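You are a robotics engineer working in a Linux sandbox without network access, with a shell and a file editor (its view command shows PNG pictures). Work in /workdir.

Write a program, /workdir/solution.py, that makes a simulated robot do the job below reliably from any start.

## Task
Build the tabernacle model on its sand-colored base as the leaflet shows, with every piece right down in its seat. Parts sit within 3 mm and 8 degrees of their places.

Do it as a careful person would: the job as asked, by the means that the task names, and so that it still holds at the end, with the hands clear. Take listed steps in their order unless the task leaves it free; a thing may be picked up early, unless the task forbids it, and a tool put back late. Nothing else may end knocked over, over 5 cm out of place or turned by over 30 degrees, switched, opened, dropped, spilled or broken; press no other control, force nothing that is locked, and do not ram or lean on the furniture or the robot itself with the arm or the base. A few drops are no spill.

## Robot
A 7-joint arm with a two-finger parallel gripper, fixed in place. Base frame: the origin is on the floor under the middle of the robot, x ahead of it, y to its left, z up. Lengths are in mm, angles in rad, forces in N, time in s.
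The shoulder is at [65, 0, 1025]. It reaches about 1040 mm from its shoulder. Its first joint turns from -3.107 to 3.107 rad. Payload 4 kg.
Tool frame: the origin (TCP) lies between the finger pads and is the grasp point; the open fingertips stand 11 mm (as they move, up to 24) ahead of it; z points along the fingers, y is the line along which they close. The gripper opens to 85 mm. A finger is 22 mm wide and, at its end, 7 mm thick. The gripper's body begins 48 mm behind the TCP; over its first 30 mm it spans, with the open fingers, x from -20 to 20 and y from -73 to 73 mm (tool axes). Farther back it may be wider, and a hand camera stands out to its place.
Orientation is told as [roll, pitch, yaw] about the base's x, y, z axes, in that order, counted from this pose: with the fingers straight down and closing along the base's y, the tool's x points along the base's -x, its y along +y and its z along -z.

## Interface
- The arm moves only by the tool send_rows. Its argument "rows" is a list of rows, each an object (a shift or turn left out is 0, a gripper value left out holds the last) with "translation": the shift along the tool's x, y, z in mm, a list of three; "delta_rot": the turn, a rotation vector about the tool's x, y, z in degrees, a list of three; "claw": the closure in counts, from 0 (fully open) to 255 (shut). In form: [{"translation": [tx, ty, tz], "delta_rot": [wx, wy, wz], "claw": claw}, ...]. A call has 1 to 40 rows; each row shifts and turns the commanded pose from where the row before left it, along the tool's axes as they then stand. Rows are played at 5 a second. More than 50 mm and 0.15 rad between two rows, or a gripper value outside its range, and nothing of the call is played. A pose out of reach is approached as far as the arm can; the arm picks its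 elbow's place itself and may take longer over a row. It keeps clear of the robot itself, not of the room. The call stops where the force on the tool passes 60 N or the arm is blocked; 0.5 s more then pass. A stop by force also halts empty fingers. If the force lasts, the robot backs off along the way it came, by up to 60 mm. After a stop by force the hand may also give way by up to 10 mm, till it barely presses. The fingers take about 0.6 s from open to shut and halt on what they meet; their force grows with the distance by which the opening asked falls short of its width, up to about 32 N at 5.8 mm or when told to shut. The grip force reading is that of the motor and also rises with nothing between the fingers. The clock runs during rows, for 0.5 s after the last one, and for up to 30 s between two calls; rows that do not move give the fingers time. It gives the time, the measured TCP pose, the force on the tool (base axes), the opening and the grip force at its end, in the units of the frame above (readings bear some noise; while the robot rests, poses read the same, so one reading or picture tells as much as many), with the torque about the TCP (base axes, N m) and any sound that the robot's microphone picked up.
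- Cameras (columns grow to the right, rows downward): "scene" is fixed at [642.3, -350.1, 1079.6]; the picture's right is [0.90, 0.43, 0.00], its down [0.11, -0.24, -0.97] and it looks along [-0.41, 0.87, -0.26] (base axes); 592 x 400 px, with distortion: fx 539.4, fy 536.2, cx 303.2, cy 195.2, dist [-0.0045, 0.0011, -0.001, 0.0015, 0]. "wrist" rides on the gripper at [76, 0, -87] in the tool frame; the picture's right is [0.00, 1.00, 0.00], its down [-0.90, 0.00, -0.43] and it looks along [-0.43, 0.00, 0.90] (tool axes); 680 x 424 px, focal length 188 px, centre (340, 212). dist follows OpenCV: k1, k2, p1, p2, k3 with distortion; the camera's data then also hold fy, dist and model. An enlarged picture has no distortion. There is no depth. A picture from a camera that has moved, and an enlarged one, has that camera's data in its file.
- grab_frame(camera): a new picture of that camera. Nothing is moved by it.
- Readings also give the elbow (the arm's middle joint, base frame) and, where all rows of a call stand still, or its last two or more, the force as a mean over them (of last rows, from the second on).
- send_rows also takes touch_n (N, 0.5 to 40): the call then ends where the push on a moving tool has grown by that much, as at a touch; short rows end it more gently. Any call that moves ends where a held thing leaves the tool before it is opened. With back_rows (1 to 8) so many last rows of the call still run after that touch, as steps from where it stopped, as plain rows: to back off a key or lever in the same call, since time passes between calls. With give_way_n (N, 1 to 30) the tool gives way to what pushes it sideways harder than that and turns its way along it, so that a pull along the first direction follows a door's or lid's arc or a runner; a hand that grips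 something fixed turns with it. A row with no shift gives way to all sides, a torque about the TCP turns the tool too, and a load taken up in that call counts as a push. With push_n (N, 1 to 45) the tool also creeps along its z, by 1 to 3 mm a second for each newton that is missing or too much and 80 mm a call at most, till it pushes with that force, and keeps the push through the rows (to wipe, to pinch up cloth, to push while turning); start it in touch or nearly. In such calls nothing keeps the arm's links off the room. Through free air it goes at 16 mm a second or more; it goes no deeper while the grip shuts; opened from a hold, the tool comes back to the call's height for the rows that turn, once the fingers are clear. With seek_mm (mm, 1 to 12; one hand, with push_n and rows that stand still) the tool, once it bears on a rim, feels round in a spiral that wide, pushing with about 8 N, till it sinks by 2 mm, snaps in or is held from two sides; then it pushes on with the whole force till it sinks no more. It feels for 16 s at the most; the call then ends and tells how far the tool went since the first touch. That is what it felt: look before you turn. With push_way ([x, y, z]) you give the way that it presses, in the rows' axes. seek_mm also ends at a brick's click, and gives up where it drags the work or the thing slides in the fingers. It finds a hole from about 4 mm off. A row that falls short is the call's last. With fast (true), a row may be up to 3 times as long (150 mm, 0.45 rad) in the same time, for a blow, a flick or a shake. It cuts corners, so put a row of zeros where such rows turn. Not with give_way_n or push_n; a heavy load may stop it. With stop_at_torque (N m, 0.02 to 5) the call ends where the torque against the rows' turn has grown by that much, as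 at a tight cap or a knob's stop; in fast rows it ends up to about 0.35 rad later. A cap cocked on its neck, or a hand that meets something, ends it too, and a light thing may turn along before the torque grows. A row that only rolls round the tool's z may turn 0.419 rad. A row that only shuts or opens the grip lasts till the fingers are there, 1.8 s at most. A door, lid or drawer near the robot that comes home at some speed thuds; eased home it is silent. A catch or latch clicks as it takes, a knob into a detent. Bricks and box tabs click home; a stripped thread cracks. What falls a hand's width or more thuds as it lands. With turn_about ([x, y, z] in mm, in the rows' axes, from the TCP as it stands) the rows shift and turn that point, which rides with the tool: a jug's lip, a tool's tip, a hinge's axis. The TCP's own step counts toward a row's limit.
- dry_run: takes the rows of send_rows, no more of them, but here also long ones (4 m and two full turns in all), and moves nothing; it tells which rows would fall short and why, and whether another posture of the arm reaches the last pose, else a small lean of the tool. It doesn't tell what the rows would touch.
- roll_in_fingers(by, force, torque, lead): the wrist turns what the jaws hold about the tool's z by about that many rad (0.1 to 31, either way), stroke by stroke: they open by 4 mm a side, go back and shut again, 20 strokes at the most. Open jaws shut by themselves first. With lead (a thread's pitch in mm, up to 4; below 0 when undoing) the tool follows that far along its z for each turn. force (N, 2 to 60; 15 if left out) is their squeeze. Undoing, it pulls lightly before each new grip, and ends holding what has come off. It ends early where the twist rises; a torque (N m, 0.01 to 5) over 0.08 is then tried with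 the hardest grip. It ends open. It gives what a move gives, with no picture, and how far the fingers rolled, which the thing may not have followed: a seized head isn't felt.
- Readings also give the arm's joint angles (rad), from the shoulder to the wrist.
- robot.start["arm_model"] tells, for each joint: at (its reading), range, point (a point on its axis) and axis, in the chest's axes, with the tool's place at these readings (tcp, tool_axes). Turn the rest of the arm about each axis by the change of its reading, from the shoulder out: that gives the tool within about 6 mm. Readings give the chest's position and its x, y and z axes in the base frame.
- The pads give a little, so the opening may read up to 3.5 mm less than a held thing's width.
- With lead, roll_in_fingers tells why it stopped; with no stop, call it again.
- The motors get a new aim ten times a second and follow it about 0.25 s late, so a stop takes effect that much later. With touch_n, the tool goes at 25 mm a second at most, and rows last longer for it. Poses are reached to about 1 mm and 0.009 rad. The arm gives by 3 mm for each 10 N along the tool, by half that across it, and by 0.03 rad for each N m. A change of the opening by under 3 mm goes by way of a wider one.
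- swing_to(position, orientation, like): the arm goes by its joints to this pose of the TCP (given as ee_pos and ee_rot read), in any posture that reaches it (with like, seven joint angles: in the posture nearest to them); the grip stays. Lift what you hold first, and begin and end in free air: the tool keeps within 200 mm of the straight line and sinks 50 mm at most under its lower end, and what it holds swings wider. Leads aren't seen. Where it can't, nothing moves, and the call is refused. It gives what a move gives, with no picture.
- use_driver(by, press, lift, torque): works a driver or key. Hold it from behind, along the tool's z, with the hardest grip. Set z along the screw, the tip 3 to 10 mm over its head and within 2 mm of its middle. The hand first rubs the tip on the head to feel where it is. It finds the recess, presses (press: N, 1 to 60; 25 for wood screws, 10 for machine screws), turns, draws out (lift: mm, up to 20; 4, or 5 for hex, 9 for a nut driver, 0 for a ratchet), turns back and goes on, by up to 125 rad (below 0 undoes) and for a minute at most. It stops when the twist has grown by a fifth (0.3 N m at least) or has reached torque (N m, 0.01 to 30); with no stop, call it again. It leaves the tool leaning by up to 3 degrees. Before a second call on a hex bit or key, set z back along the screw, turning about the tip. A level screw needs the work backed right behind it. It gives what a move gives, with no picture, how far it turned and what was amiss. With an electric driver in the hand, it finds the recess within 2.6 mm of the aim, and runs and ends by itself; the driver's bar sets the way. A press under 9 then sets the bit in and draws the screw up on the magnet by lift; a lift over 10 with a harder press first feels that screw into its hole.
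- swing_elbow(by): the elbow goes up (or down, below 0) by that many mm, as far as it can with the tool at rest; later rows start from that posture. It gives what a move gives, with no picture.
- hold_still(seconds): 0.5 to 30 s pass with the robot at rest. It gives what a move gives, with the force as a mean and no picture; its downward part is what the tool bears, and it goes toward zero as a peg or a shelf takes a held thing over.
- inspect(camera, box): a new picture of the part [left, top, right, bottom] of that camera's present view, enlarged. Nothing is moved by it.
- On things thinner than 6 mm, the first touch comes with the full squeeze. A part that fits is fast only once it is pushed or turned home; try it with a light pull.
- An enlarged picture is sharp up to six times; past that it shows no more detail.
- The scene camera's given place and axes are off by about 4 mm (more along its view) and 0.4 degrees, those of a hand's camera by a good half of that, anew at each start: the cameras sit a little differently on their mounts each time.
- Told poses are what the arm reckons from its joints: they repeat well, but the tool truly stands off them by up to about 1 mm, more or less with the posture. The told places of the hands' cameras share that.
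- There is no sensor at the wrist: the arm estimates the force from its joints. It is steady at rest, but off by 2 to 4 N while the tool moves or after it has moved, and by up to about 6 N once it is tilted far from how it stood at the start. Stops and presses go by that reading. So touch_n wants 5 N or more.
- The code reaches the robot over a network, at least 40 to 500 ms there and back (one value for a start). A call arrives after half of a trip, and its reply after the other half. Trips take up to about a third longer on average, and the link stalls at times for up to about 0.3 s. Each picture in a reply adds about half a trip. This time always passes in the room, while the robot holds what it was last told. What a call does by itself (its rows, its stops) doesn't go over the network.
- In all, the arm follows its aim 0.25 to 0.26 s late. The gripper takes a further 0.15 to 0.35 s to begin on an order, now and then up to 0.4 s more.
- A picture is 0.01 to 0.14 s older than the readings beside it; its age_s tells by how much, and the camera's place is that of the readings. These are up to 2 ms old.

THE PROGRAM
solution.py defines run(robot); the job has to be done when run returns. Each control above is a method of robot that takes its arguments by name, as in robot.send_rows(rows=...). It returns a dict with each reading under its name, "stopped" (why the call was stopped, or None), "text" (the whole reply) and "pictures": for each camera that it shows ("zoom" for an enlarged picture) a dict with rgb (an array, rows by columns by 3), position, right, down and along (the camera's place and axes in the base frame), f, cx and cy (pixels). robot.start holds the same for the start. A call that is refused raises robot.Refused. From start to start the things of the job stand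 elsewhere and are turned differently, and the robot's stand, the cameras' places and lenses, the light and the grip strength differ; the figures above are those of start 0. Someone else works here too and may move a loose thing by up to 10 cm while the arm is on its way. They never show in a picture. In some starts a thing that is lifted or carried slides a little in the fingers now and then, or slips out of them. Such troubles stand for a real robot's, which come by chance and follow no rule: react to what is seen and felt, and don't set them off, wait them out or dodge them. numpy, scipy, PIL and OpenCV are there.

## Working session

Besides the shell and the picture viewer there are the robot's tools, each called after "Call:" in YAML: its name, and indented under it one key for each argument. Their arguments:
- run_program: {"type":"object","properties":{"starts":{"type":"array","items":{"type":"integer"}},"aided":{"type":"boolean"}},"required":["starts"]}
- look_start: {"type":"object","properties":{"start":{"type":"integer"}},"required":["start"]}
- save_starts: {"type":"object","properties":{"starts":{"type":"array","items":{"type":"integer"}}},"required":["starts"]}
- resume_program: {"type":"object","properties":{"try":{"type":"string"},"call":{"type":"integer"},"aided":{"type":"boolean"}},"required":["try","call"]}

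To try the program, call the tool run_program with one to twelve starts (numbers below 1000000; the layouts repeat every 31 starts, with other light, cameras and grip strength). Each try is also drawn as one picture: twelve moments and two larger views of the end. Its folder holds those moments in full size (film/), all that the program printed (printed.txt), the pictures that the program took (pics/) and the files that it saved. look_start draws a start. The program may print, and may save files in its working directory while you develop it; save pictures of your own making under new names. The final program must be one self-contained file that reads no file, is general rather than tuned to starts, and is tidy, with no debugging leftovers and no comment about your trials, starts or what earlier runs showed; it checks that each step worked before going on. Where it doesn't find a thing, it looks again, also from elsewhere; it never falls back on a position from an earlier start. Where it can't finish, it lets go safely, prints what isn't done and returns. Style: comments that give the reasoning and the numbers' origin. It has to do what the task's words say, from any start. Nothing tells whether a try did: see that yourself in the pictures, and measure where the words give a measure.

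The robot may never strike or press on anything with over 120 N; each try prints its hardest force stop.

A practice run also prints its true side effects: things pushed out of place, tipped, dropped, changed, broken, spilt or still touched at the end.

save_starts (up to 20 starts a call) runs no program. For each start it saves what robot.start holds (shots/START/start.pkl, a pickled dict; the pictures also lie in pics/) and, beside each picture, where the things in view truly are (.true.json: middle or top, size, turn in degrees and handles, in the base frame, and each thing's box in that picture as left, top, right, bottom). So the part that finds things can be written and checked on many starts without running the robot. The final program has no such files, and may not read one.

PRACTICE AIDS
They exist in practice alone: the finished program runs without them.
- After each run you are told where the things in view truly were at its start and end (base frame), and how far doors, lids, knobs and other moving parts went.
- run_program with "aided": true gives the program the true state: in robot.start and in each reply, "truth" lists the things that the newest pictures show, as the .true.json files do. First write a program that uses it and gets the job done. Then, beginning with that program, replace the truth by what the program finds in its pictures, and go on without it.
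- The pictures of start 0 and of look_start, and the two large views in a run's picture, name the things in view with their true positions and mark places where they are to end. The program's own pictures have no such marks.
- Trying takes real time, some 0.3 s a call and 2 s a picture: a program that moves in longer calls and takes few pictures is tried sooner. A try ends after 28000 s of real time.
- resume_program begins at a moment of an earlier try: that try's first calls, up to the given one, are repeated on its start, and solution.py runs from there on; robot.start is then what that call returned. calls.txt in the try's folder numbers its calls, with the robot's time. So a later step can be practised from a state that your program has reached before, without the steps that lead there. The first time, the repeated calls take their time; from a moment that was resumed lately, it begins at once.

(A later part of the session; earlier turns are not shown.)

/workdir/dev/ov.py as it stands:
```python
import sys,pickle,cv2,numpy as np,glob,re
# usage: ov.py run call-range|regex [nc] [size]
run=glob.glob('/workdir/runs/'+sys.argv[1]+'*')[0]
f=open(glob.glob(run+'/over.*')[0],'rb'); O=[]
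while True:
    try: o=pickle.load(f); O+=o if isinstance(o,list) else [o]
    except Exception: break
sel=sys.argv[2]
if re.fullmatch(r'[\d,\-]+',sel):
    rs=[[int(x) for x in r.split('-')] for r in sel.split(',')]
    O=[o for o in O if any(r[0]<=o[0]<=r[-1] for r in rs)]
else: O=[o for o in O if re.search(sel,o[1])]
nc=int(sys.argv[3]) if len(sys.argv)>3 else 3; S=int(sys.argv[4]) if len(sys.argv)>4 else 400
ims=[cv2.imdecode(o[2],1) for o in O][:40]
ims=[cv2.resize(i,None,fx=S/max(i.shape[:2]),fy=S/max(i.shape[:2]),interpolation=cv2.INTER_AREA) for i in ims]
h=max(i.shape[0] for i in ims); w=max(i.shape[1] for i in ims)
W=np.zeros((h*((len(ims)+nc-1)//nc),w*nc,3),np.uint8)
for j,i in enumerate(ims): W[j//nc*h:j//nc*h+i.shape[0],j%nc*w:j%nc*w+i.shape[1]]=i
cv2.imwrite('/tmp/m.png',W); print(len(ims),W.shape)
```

View /workdir/runs/021_start64/film.png

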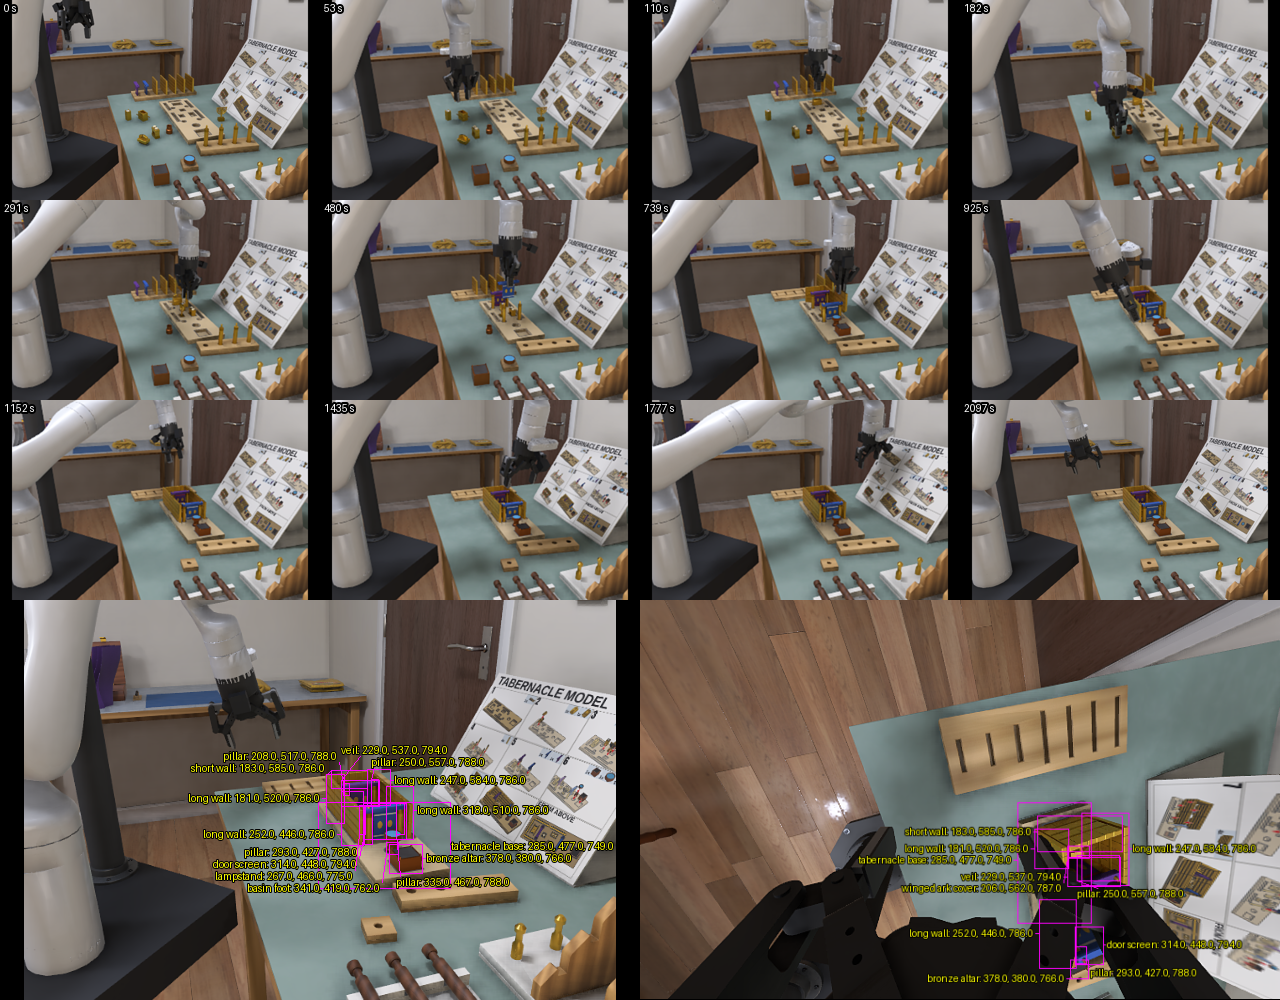

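```bash
cd /workdir/dev && L=../runs/021_start64/log.txt; grep -n "basin" $L | grep TRUE; sed -n '/^\[339\]/,/^\[341\]/p' $L | cut -c1-200; grep "^\[44[0-9]\]\|^\[45[0-9]\]" $L | cut -c1-170; python3 ov.py 021_start64 'check laver' 4 400
```

```text
[339]   base 0.88 111 [ 0.54 -0.15 -0.74  0.02  0.02 -0.05] t0.1
[339]   misfit [ 0.4  -0.12  0.05] [ 0.39 -0.09 -0.12]
[339] CHECK laver basin True 0.80 164 t0.7
[339]   misfit [143.57  -2.12   0.  ] [-48.39 135.17  -2.12]
[339] PLAN short wall cost 0.2 w6.7 tilt 0 slide 0 lean 0.0/0.0 t0.1 rt1076 [ 53.81 648.16 745.9 ]
[340]     send_rows 32 {} [53.7, 647.5, 884.7] F [-2.5, 0.6, -0.1] w 19.2 q357 [-0.1, 0.1, 0.7] 
[341]   match short wall 0.69 [ 52.42 649.92 745.57   0.27   0.56 -46.12] moved [-1.39  1.76] t0.8
[440]     send_rows 4 {} [255.3, 442.1, 847.9] F [-0.3, -0.8, 4.3] w 6.8 q357 [-0.3, -0.3, 1.6] 
[440]   TRUE long wall [252. 446. 798.] -46.0 tilt 0
[441]     send_rows 11 {'touch_n': 7} [255.7, 442.4, 835.3] F [-0.1, -3.7, 6.9] w 6.8 q357 [-0.3, -0.3, 1.6] 
[441]   TRUE long wall [252. 446. 786.] -46.0 tilt 0
[443]   held long wall 0.75 254 dfoot [-0.09  0.11  0.08] drot [-0.12 -0.02  0.09] nv 2 t2.6
[443]   base 0.52 176 [-0.11 -0.16 -1.29  0.02 -0.05 -0.04] t0.1
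[443]   base 0.58 159 [-0.13 -0.18 -1.31  0.03 -0.06 -0.1 ] t0.2
[443]   misfit [0.39 0.07 0.48] [-0.28  0.3   0.07]
[444]     send_rows 3 {} [255.7, 442.6, 835.3] F [-0.4, -2.8, 2.6] w 14.0 q357 [-0.3, -0.3, 1.6] 
[445]     send_rows 10 {} [255.0, 442.2, 888.5] F [-0.8, -0.5, 1.7] w 14.0 q357 [-0.3, -0.3, 1.6] 
[446]   base 0.56 258 [ 0.39 -0.11 -0.82  0.03 -0.02  0.03] t0.1
[446]   base 0.56 258 [ 0.37 -0.11 -0.82  0.03 -0.02  0.03] t0.3
[446]   misfit [ 0.31 -0.12  0.53] [-0.28  0.12 -0.12]
[446] CHECK long wall True 0.83 142 t1.8
[447]     send_rows 13 {} [251.4, 447.5, 959.6] F [-1.2, -0.6, 1.7] w 85.2 q357 [0.2, -0.1, 0.1] 
[448]   base 0.45 299 [ 0.15  0.8  -1.1   0.05 -0.18  0.15] t0.1
[448]   base 0.44 313 [ 0.28  0.67 -1.06  0.06 -0.12  0.19] t0.2
[448]   misfit [ 0.64 -0.02  0.6 ] [ 0.58  0.11 -0.02]
[448] CHECK ark cover True 0.74 216 t0.8
[448]   base 0.46 302 [ 0.03 -0.08 -1.05  0.05 -0.16  0.03] t0.1
[448]   base 0.46 302 [ 0.02 -0.08 -1.06  0.05 -0.17  0.03] t0.2
[448]   misfit [0.5  0.01 0.31] [-0.02  0.53  0.01]
[448] CHECK lampstand True 0.61 284 t0.7
[448]   base 0.46 301 [-0.01 -0.04 -1.05  0.05 -0.16  0.01] t0.1
[448]   base 0.46 301 [ 0.01 -0.03 -1.06  0.05 -0.17  0.01] t0.2
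[448]   misfit [0.29 0.02 0.57] [-0.15 -0.19  0.02]
[448] CHECK bread table True 0.78 192 t0.6
[448]   base 0.45 304 [ 0.01  0.03 -1.05  0.05 -0.16 -0.01] t0.1
[448]   base 0.46 304 [ 0.    0.04 -1.05  0.05 -0.16 -0.01] t0.2
[448]   misfit [0.04 0.02 0.1 ] [-0.01 -0.05  0.02]
[448] CHECK incense altar True 0.71 174 t0.7
[448]   base 0.45 303 [-0.01 -0.01 -1.06  0.05 -0.17  0.  ] t0.1
[448]   base 0.45 303 [-0.01 -0.02 -1.05  0.05 -0.16  0.  ] t0.2
[448]   misfit [0.43 0.   0.37] [0.13 0.39 0.  ]
[448] CHECK veil True 0.57 242 t1.2
[448]   base 0.45 304 [ 0.02 -0.01 -1.04  0.05 -0.15  0.  ] t0.1
[448]   base 0.45 305 [ 0.   -0.01 -1.04  0.06 -0.17  0.  ] t0.2
[448]   misfit [ 0.17 -0.05  0.44] [ 0.06  0.12 -0.05]
[448] CHECK door screen True 0.55 248 t1.0
[448]   base 0.45 303 [-0.03 -0.   -1.04  0.06 -0.17 -0.  ] t0.1
[448]   base 0.45 303 [-0.01  0.01 -1.05  0.05 -0.16 -0.  ] t0.2
[448]   misfit [ 0.67 -0.17  0.28] [-0.64 -0.21 -0.17]
[448] CHECK bronze altar True 0.68 284 t0.7
[448]   base 0.45 303 [ 0.    0.01 -1.05  0.05 -0.17 -0.  ] t0.1
[448]   base 0.45 304 [ 0.01  0.01 -1.04  0.06 -0.16 -0.  ] t0.2
[448] CHECK laver basin False 0.23 167 t0.5
[448]   base 0.45 304 [ 0.01  0.01 -1.05  0.05 -0.16 -0.  ] t0.1
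[448]   base 0.45 304 [ 0.01  0.   -1.04  0.05 -0.15 -0.  ] t0.2
[448]   misfit [ 0.37 -0.02  0.18] [ 0.26  0.26 -0.02]
[448] CHECK short wall True 0.88 156 t0.5
[448]   base 0.45 304 [-0.   -0.01 -1.05  0.05 -0.16  0.  ] t0.1
[448]   base 0.45 304 [-0.01 -0.01 -1.05  0.05 -0.16  0.  ] t0.2
[448]   misfit [0.31 0.09 0.27] [-0.26  0.15  0.09]
[448] CHECK long wall True 0.94 187 t0.3
[448]   base 0.45 304 [-0.01 -0.02 -1.04  0.05 -0.16  0.01] t0.1
[448]   base 0.45 304 [-0.   -0.   -1.04  0.05 -0.16  0.  ] t0.2
[448]   misfit [ 0.43 -0.06  0.11] [-0.33  0.28 -0.06]
[448] CHECK long wall True 0.81 180 t1.0
[448]   base 0.45 304 [ 0.01  0.02 -1.05  0.05 -0.16 -0.01] t0.1
[448]   base 0.45 303 [-0.01  0.03 -1.04  0.06 -0.17 -0.01] t0.2
[448]   misfit [ 0.25 -0.01  0.41] [-0.12  0.22 -0.01]
[448] CHECK long wall True 0.91 183 t0.5
[448]   base 0.46 304 [ 0.    0.01 -1.06  0.05 -0.16 -0.  ] t0.1
[448]   base 0.45 303 [-0.01 -0.02 -1.07  0.05 -0.17  0.01] t0.2
[448]   misfit [ 0.15 -0.04  0.25] [ 0.16  0.06 -0.04]
[448] CHECK long wall True 0.96 167 t0.3
[449]     send_rows 16 {} [343.4, 461.0, 949.3] F [-0.3, -0.4, 1.2] w 85.2 q357 [-0.2, -0.0, 1.8] 
[450]   base 0.51 409 [-1.4  -0.83  0.54  0.2  -0.59  0.28] t0.1
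[450]   base 0.51 407 [-1.42 -0.84  0.64  0.2  -0.55  0.29] t0.2
[450] CHECK laver basin False 0.23 167 t0.6
[451]     send_rows 29 {} [199.2, 522.8, 948.3] F [-0.4, 1.7, 0.0] w 85.2 q357 [0.7, -0.2, -1.5] 
[452]   base 0.52 397 [ 0.67 -0.08 -1.57  0.16 -0.59 -0.16] t0.1
[452]   base 0.52 396 [ 0.69 -0.07 -1.6   0.16 -0.6  -0.17] t0.2
[452] CHECK laver basin False 0.22 167 t0.8
[453]     send_rows 17 {} [223.8, 384.4, 923.3] F [-0.4, -1.0, 0.9] w 85.2 q357 [0.1, -0.0, 0.0] 
[454]   base 0.80 408 [-0.04  0.61 -0.95  0.24 -0.27 -0.26] t0.1
[454] CHECK laver basin False 0.23 167 t0.6
[455]     send_rows 8 {} [322.4, 391.6, 1051.2] F [-1.2, -1.2, 1.4] w 85.2 q357 [0.1, -0.0, 0.0] 
6 (800, 1600, 3)
```

View /tmp/m.png

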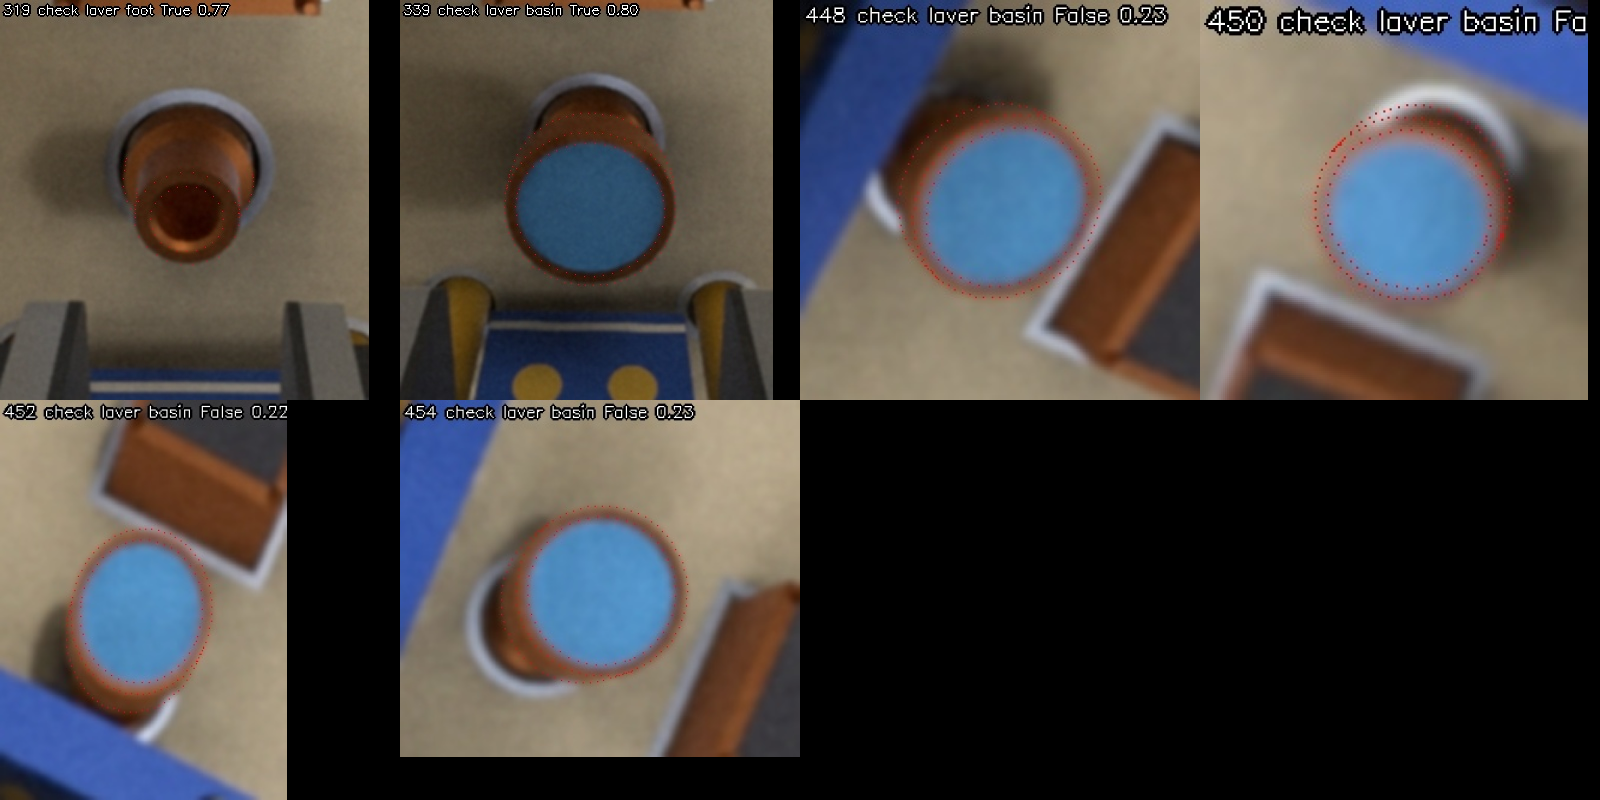

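```bash
cd /workdir && sed -n 1,250p src/c_vision.py; sed -n '/^def fit_held/,/^def evidence/p' src/c_vision.py
```

```text
# --------------------------------------------------------------------------------------------------------- seeing

# Colours are told by a = ln(red / green) and b = ln(green / blue), which shade leaves alone. Each rule gives how far
# a pixel lies inside that colour's region, once the colour cast is taken out so that the table top reads TABLE_HUE.
TABLE_HUE = np.array([-0.125, 0.04])
COLOURS = {
    'table': lambda a, b: 0.085 - np.hypot(a - TABLE_HUE[0], 0.8 * (b - TABLE_HUE[1])),
    'sand': lambda a, b: 0.11 - np.hypot(a - 0.16, 0.9 * (b - 0.28)),
    'gold': lambda a, b: np.minimum(b - a - 0.26, b - 0.42) / 2,
    'copper': lambda a, b: np.minimum(np.minimum(a - 0.26, 0.8 * a + b - 0.64), 1.5 * a + 0.22 - b) / 1.5,
    'purple': lambda a, b: np.minimum(a - 0.05, -b - 0.28) / 1.5,
    'blue': lambda a, b: np.minimum(-a - 0.08, -b - 0.36) / 1.5,
    'water': lambda a, b: np.minimum(-a - 0.27, 0.15 - abs(b + 0.25)),
}


@dataclass
class Lens:
    """What is learnt about a camera: how it really sits on its mount, and how it shows the table top."""
    mount: np.ndarray = field(default_factory=pose)
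    cast: np.ndarray = field(default_factory=lambda: np.zeros(2))
    brightness: float = 120.0


def camera_of(picture):
    axes = np.column_stack([picture[k] for k in ('right', 'down', 'along')])
    return pose(picture['position'], Rotation.from_matrix(axes).as_matrix())


@dataclass
class View:
    """A picture, the pose of its camera (x right, y down, z ahead), and the hand as it stood."""
    rgb: np.ndarray
    f: float
    centre: np.ndarray
    told: np.ndarray
    lens: Lens
    tool: np.ndarray
    width: float            # the gripper's opening
    masks: dict = field(default_factory=dict)

    @classmethod
    def of(cls, picture, lens, tool, width):
        rgb = cv2.GaussianBlur(np.asarray(picture['rgb'], np.float32), (0, 0), 0.7)
        centre = np.array([picture['cx'], picture['cy']]) - 0.5
        return cls(rgb, picture['f'], centre, camera_of(picture), lens, tool, width)

    @property
    def camera(self):
        return self.told @ self.lens.mount

    @property
    def hand(self):
        return [(fingers(round(self.width)), self.tool)]

    def pixels(self, points):
        local = apply(inverse(self.camera), points)
        return self.centre + self.f * local[..., :2] / np.maximum(local[..., 2:], 1)

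    def scale(self, point):
        """Pixels to the mm at this point."""
        return self.f / max(apply(inverse(self.camera), point)[2], 1)

    def at_height(self, pixels, z):
        rays = (np.asarray(pixels) - self.centre) / self.f @ self.camera[:3, :2].T + self.camera[:3, 2]
        return self.camera[:3, 3] + rays * (z - self.camera[2, 3]) / np.minimum(rays[..., 2:], -1e-3)

    def shows(self, pixels, margin=0):
        return np.all((pixels >= margin) & (pixels <= np.array(self.rgb.shape[1::-1]) - 1 - margin), axis=-1)

    def patch(self, point, radius, scale):
        """The part of the picture round a point, at no more than `scale` pixels to the mm."""
        k = min(1.0, scale / self.scale(point))
        rgb = cv2.resize(self.rgb, None, fx=k, fy=k, interpolation=cv2.INTER_AREA)
        corners = (self.pixels(point + np.array(list(both(radius, radius, radius))) * 0.8) + 0.5) * k - 0.5
        size = np.array(rgb.shape[1::-1])
        low = np.clip(corners.min(axis=0), 0, size - 4).astype(int)
        high = np.clip(corners.max(axis=0), low + 4, size).astype(int)
        return replace(self, rgb=rgb[low[1]:high[1], low[0]:high[0]], f=self.f * k,
                       centre=(self.centre + 0.5) * k - 0.5 - low, masks={})

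    def hues(self):
        log = np.log(cv2.GaussianBlur(self.rgb, (0, 0), 0.6) + 5)
        return log[..., 0] - log[..., 1], log[..., 1] - log[..., 2]

    def colour(self, name):
        """For each pixel, from 0 to 1, whether it has this colour."""
        inside = COLOURS[name](*[hue - np.float32(cast) for hue, cast in zip(self.hues, self.lens.cast)])
        return np.clip(0.5 + inside / 0.06, 0, 1) * (self.rgb.max(axis=2) > 22)

    def likely(self, name):
        """As colour, but anything in deep shade, where hues fail, may have it too unless it is the table."""
        shade = np.clip((0.7 - self.rgb.max(axis=2) / self.lens.brightness) / 0.15, 0, 1) * (1 - self.colour('table'))
        return np.maximum(self.colour(name), 0.6 * shade)

    def near(self, name):
        if name not in self.masks:
            self.masks[name] = grown(self.likely(name), 3)
        return self.masks[name]

    def tones(self):
        """Brightness and two hues, weighted so that a step of like size is equally telling in each."""
        r, g, b = cv2.split(np.log(self.rgb + 25))
        return cv2.merge([(r + g + b) / 3, 1.5 * (r - g), g - b])

    def draw(self, things, plain=False):
        """The mask of these (shape, pose) pairs; with plain, of the parts that show their main colour."""
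        mask = np.zeros(self.rgb.shape[:2], np.uint8)
        to_camera = inverse(self.camera)
        for shape, T in things:
            C = to_camera @ T
            upside_seen = inverse(C)[2, 3] > shape.high[2]
            for solid in sorted(shape.solids, key=lambda s: s.plain != upside_seen):
                local = apply(C, solid.corners)
                if local[:, 2].max() > 5:
                    uv = self.centre + self.f * local[:, :2] / np.maximum(local[:, 2:], 5)
                    hull = cv2.convexHull(np.clip(uv * 8, -1e5, 1e5).astype(np.int32))
                    cv2.fillConvexPoly(mask, hull, int(solid.plain or not plain), cv2.LINE_8, 3)
        return mask

    def edges(self, shape, T, others=()):
        """Points and directions of the shape's edges that this picture should show, and which are creases."""
        eye = self.camera[:3, 3]
        index = shape.edges_seen_from(apply(inverse(T), eye))
        points = apply(T, shape.points[index])
        keep = self.shows(self.pixels(points), 3)
        if shape is BASE:       # it lies under all else, and its rims fade close to other things and in their shade
            lit = grown(self.rgb.max(axis=2), 3) > 0.55 * self.lens.brightness
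            clear = lit * (1 - grown(self.draw([*self.hand, *others]), round(0.8 * self.scale(T[:3, 3]))))
            keep &= sample(clear, self.pixels(points)[None])[0] > 0
        else:
            for other, place in [*self.hand, *others]:
                back = inverse(place)
                keep[keep] = ~other.hides(apply(back, points[keep]), apply(back, eye))
        return shape.points[index[keep]], shape.tangents[index[keep]], shape.dark[index[keep]]


def sample(image, pixels):
    pixels = np.asarray(pixels, np.float32)
    return cv2.remap(image, pixels[..., 0], pixels[..., 1], cv2.INTER_LINEAR, borderMode=cv2.BORDER_REPLICATE)


def grown(mask, pixels):
    return cv2.dilate(mask, cv2.getStructuringElement(cv2.MORPH_ELLIPSE, (2 * pixels + 1,) * 2))


def across(view, points, tangents):
    """The pixels of edge points; the direction in the picture that is to the edge's left, seen from above; and how
    much each point counts, which is little on an edge that runs along the line of sight."""
    uv = view.pixels(points)
    along = unit(view.pixels(points + 0.2 * tangents) - uv)
    return uv, along[..., ::-1] * (1, -1), norm(np.cross(unit(points - view.camera[:3, 3]), tangents), axis=-1)


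def edge_strength(view, colour, pixels, normals, dark):
    """From 0 to 1, how clearly the picture has an edge of a thing of this colour across these normals.

    Where `dark`, the edge is a crease: the base's shaded side, or a groove in a wall.
    """
    step = sample(view.tones, pixels + normals) - sample(view.tones, pixels - normals)
    if colour == 'sand':        # always warmer on the left; at the rims brightness says nothing, as they may glare
        size = np.maximum(np.where(dark, step[..., 0], step[..., 1] + step[..., 2]), 0)
        return size / (size + 0.12)
    size = norm(step, axis=-1)
    if dark.any():
        left, middle, right = (sample(view.tones, pixels + side * normals)[..., 0] for side in (-2.5, 0, 2.5))
        size = np.where(dark, 2 * np.maximum((left + right) / 2 - 0.3 * abs(left - right) - middle, 0), size)
    return size / (size + 0.15) * (0.15 + 0.85 * sample(view.near(colour), pixels))


@dataclass
class Fit:
    pose: np.ndarray
    support: float = 0.0    # the share of the expected edge points that the picture bears out
    count: int = 0          # how many were expected


class Trace:
    """The places in one picture where a shape's edges are found, within `reach` mm of where a pose puts them."""

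    def __init__(self, view, shape, T, edges, reach):
        self.view, (self.points, tangents, dark) = view, edges
        scale = view.scale(apply(T, shape.middle))
        uv, self.normals, self.counts = across(view, apply(T, self.points), tangents @ T[:3, :3].T)
        sweep = max(reach * scale, 2)
        steps = np.arange(-np.ceil(sweep) - 1, np.ceil(sweep) + 1.1, 0.5)
        strength = edge_strength(view, shape.colour, uv[:, None] + steps[:, None] * self.normals[:, None],
                                 self.normals[:, None], dark[:, None])
        before, here, after = strength[:, :-2], strength[:, 1:-1], strength[:, 2:]
        peaks = here * ((here >= before) & (here > after))
        best = np.arange(len(uv)), (peaks * np.exp(-0.5 * (steps[1:-1] / sweep) ** 2)).argmax(axis=1)
        curve = np.minimum(before[best] - 2 * here[best] + after[best], -1e-6)
        offset = steps[1:-1][best[1]] + np.clip(0.25 * (before[best] - after[best]) / curve, -0.3, 0.3)
        self.found, self.trust = uv + offset[:, None] * self.normals, np.clip((peaks[best] - 0.2) / 0.3, 0, 1)
        self.outlier, self.noise = 0.35 * sweep / scale, max(0.4, 0.8 / scale)

    def misses(self, T, frame):
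        """How far each point is off in mm, how that changes with the six moves in `frame`, and its weight."""
        view, points = self.view, apply(T, self.points)
        local = apply(inverse(view.camera), points)
        miss = ((self.found - view.pixels(points)) * self.normals).sum(axis=1) * local[:, 2] / view.f
        pull = np.c_[self.normals, -(self.normals * local[:, :2]).sum(axis=1) / local[:, 2]]
        pull = pull @ view.camera[:3, :3].T @ frame[:3, :3]
        # Neighbouring points err together, so each counts as if good to 0.5 mm only.
        weight = self.counts * self.trust / (1 + (miss / self.outlier) ** 2) / 0.5 ** 2
        return miss, np.c_[pull, np.cross(apply(inverse(frame), points), pull)], weight

    def borne_out(self, T):
        return self.trust * np.exp(-0.5 * (self.misses(T, T)[0] / self.noise) ** 2)


def refine(views, shape, T, slack, others=(), frame=None, reaches=(2, 1.3, 0.9, 0.7), expected=None, drift=0.3):
    """Moves a shape until its edges lie on those of the pictures.

    slack is how far it may be off the expected pose (one sigma): three shifts in mm and three turns in degrees, along
    the axes of `frame` (by default those of the room, through the shape's origin). Edges are sought within each of
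    the reaches (mm) in turn. The arm's reckoning errs with its posture, so each picture after the first may be
    shifted as a whole, by about `drift` mm.
    """
    expected = T if expected is None else expected
    frame = pose(expected[:3, 3]) if frame is None else frame
    stiffness = np.diag(np.r_[slack[:3], rad(slack[3:]), 1e-3, 1e-3, [drift] * 2 * (len(views) - 1)] ** -2.0)
    drifts = np.zeros((len(views), 2))

    def seen_in(k):
        return shifted(T, views[k].camera[:3, :2] @ drifts[k])

    for turn, reach in enumerate(reaches):
        if turn % 2 == 0:
            edges = [view.edges(shape, T, others) for view in views]
        traces = {k: Trace(view, shape, seen_in(k), edges[k], reach)
                  for k, view in enumerate(views) if len(edges[k][0]) >= 12}
        if not traces:
            return Fit(T)
        for _ in range(4):
            moved = inverse(frame) @ T @ inverse(expected) @ frame
            matrix, pull = stiffness, -stiffness @ np.r_[moved[:3, 3], cv2.Rodrigues(moved[:3, :3])[0][:, 0], *drifts]
            for k, trace in traces.items():
                miss, rates, weight = trace.misses(seen_in(k), frame)
                rates = np.c_[rates, np.kron(np.eye(len(views))[k], trace.normals)]
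                matrix, pull = matrix + rates.T * weight @ rates, pull + rates.T * weight @ miss
            step = np.linalg.solve(matrix, pull)
            T, drifts = frame @ pose(step[:3], step[3:6]) @ inverse(frame) @ T, drifts + step[6:].reshape(-1, 2)
    borne_out = np.concatenate([trace.borne_out(seen_in(k)) for k, trace in traces.items()])
    return Fit(T, np.average(borne_out, weights=np.concatenate([t.counts for t in traces.values()])), len(borne_out))


def fit_held(views, shape, grip, others=()):
    """Where a piece sits in the fingers, starting from `grip`, its pose in the tool's frame. Gives a Fit in that frame.

    It sits as it did; or its weight has slid it down; or it has also turned on the pads, and shifted along them.
    """
    tool = views[0].tool
    pads = pose(apply(tool, Z * (fingertips(views[0].width) - 8)), Z * np.arctan2(-tool[0, 1], tool[1, 1]))
    slides = (2, np.arange(-21, 7, 1.5))
    knocks = [slides, (0, np.arange(-4.5, 5, 1.5)), (4, np.arange(-15, 16, 2.5))]
    accounts = [(0, (0.12, 0.3, 0.25, 0.2, 0.15, 0.3), [], 1),
                (0.02, (0.12, 0.3, 3, 0.2, 0.15, 0.3), [slides], 3),
                (0.05, (0.6, 0.4, 2.5, 0.3, 2, 0.3), knocks, 6)]
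    fit = simplest_fit(views, shape, tool @ grip, pads, accounts, others)
    return replace(fit, pose=inverse(tool) @ fit.pose)


def fit_seated(view, shape, goal, others=()):
    """Where a piece is that should be at its goal: right down; or down but leaning; or caught higher up and askew."""
    leans = [(3, (-6, -3, 0, 3, 6)), (4, (-6, -3, 0, 3, 6))]
    askew = [(2, np.arange(2, 15, 2)), (3, np.arange(-15, 16, 5)), (4, np.arange(-15, 16, 5))]
    return simplest_fit([view], shape, goal, goal,
                        [(0, (0.3, 0.3, 0.15, 0.5, 0.5, 1), [], 1), (0.04, (0.2, 0.2, 0.15, 3, 3, 1), leans, 3),
                         (0.12, (0.6, 0.6, 4, 5, 5, 2), askew, 6)], others)


def is_gone(view, shape, T, others):
    """Whether the picture shows mostly bare table or base where a piece should be."""
    area = view.draw([(shape, T)]) * (1 - view.draw([*view.hand, *others])) > 0
    return area.sum() > 30 and np.maximum(view.colour('table'), view.colour('sand'))[area].mean() > 0.55


def evidence(views, colour, points, others):
```

```bash
cd /workdir/dev && for s in 62 72 70 65; do echo == $s; grep -B7 -A1 "PRINT" ../runs/021_start$s/log.txt | cut -c1-170; done; grep -h "CHECK.*False" ../runs/021_start*/log.txt
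```

```text
== 62
[302]   base 0.83 509 [-0.12  0.31 -1.23 -0.06 -0.07 -0.03] t0.1
[302]   misfit [ 0.11 -0.5   0.15] [-0.01 -0.1  -0.5 ]
[303]     send_rows 3 {} [385.7, 470.9, 828.3] F [0.8, -1.2, 0.2] w 20.5 q357 [0.5, -0.4, 0.2] 
[304]     send_rows 10 {} [384.9, 471.2, 883.5] F [1.6, -1.0, -1.6] w 20.5 q357 [0.5, -0.4, 0.2] 
[305]   base 0.73 574 [-0.03  0.22 -1.04 -0.18 -0.09  0.01] t0.1
[305]   misfit [ 0.85 -5.74  6.32] [-0.3   0.01 -5.74]
[305] CHECK door screen False 0.75 160 t1.1
[305] PRINT door screen: it doesn't seem to sit right after the release
[306]     send_rows 3 {} [384.9, 471.2, 883.5] F [1.5, 0.1, -0.8] w 27.5 q357 [0.5, -0.4, 0.2] 
== 72
[310]   base 0.99 43 [ 0.   -0.11 -0.9  -0.    0.05 -0.02] t0.0
[310]   misfit [0.41 0.38 0.08] [-0.   -0.4   0.38]
[311]     send_rows 3 {} [542.7, 409.2, 790.1] F [-0.4, 0.6, 2.6] w 23.7 q357 [0.2, -0.2, -1.4] 
[312]     send_rows 10 {} [542.8, 409.8, 845.0] F [0.9, 0.8, 1.1] w 23.7 q357 [0.2, -0.2, -1.4] 
[313]   base 0.97 143 [ 0.12  0.1  -0.4  -0.02  0.02 -0.02] t0.1
[313]   misfit [0.38 3.   2.43] [0.09 0.21 3.  ]
[313] CHECK laver foot False 0.87 84 t0.5
[313] PRINT laver foot: it doesn't seem to sit right after the release
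[314]     send_rows 3 {} [542.8, 409.8, 845.0] F [0.4, 0.4, 1.3] w 30.7 q357 [0.2, -0.2, -1.4] 
== 70
[53] PLAN ark cover cost 0.2 w8 tilt 0 slide 0 lean 0.0/0.0 t0.1 rt169 [170.56 394.06 739.14]
[54]     send_rows 20 {} [170.5, 393.6, 836.6] F [-0.5, 0.5, 1.1] w 20.0 q357 [-0.1, 0.1, 1.0] 
[55]   match ark cover 0.91 [171.05 393.87 739.03   0.18  -0.06 -43.15] moved [ 0.49 -0.19] t0.3
[56]     send_rows 2 {} [170.5, 394.1, 828.7] F [-0.8, 0.5, 2.1] w 20.0 q357 [-0.1, 0.1, 1.0] 
[57]     send_rows 13 {'touch_n': 7} [171.6, 393.8, 781.4] F [-0.3, 1.3, 2.3] w 20.0 q357 [-0.1, 0.1, 1.0] 
[57]   TRUE winged ark cover [219. 352. 755.] 47.0 tilt 0
[58]     send_rows 3 {} [171.6, 393.9, 781.4] F [-0.2, 1.4, 1.8] w 0.0 q357 [-0.1, 0.1, 1.0] 
[58] PRINT ark cover: the fingers closed to 0.0 mm instead of 8
[59]     send_rows 3 {} [171.6, 393.9, 781.4] F [-0.4, 1.6, 1.8] w 8.0 q357 [-0.1, 0.1, 1.0] 
[60]     send_rows 13 {} [171.2, 393.3, 879.5] F [-0.5, 0.4, -1.0] w 8.0 q357 [-0.1, 0.0, 1.0] 
[61]     send_rows 15 {} [338.1, 381.1, 1048.9] F [-0.6, 0.8, 0.2] w 85.2 q357 [0.3, -0.1, 0.1] 
[62]   base 0.79 964 [-0.51  0.33 -0.36 -0.2   0.06  0.04] t0.4
[62]   misfit [146.32 -32.29   0.19] [-146.23    4.91  -32.29]
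[62] PLAN ark cover cost 0.4 w8 tilt 0 slide 0 lean 0.0/0.0 t0.0 rt189 [171.05 393.87 739.03]
[63]     send_rows 21 {} [170.7, 394.8, 837.0] F [-0.4, 0.7, 1.1] w 20.0 q357 [0.5, -0.4, -1.7] 
[64] PRINT ark cover: it isn't where it was
[65]     send_rows 3 {} [170.7, 394.8, 837.1] F [-0.6, 0.1, 1.1] w 27.2 q357 [0.5, -0.4, -1.7] 
== 65
[402]     send_rows 4 {} [285.6, 669.6, 830.4] F [1.2, 0.4, -0.4] w 18.9 q357 [-0.0, -0.0, 1.0] 
[403]     send_rows 3 {} [285.6, 669.6, 830.5] F [1.5, -0.4, -0.6] w 6.9 q357 [-0.0, -0.0, 1.0] 
[404]     send_rows 4 {'touch_n': 20} [285.4, 670.3, 844.1] F [0.9, 0.6, -0.8] w 7.2 q357 [-0.0, -0.0, 1.0] 
[404]   TRUE long wall [281. 674. 789.] -52.0 tilt 2
[404] ROUTE 33 h [37 37 37 37 36 15 15 14 14 15 39] end 39 t4.0
[405]     send_rows 37 {} [277.2, 615.8, 861.1] F [0.6, -0.3, -0.2] w 0.0 q357 [0.1, -0.1, 0.5] stopped in row 9: the held thing left the tool; the commanded pose is now 
[405]   TRUE long wall [246. 629. 759.] -87.0 tilt 90
[405] PRINT long wall: the arm didn't arrive (stopped in row 9: the held thing left the tool; the commanded pose is now the measured one)
[406]     send_rows 3 {} [277.3, 616.1, 861.2] F [0.8, 0.2, -0.5] w 8.1 q357 [0.1, -0.1, 0.5] 
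[305] CHECK door screen False 0.75 160 t1.1
[448] CHECK laver basin False 0.23 167 t0.5
[450] CHECK laver basin False 0.23 167 t0.6
[452] CHECK laver basin False 0.22 167 t0.8
[454] CHECK laver basin False 0.23 167 t0.6
[313] CHECK laver foot False 0.87 84 t0.5
```

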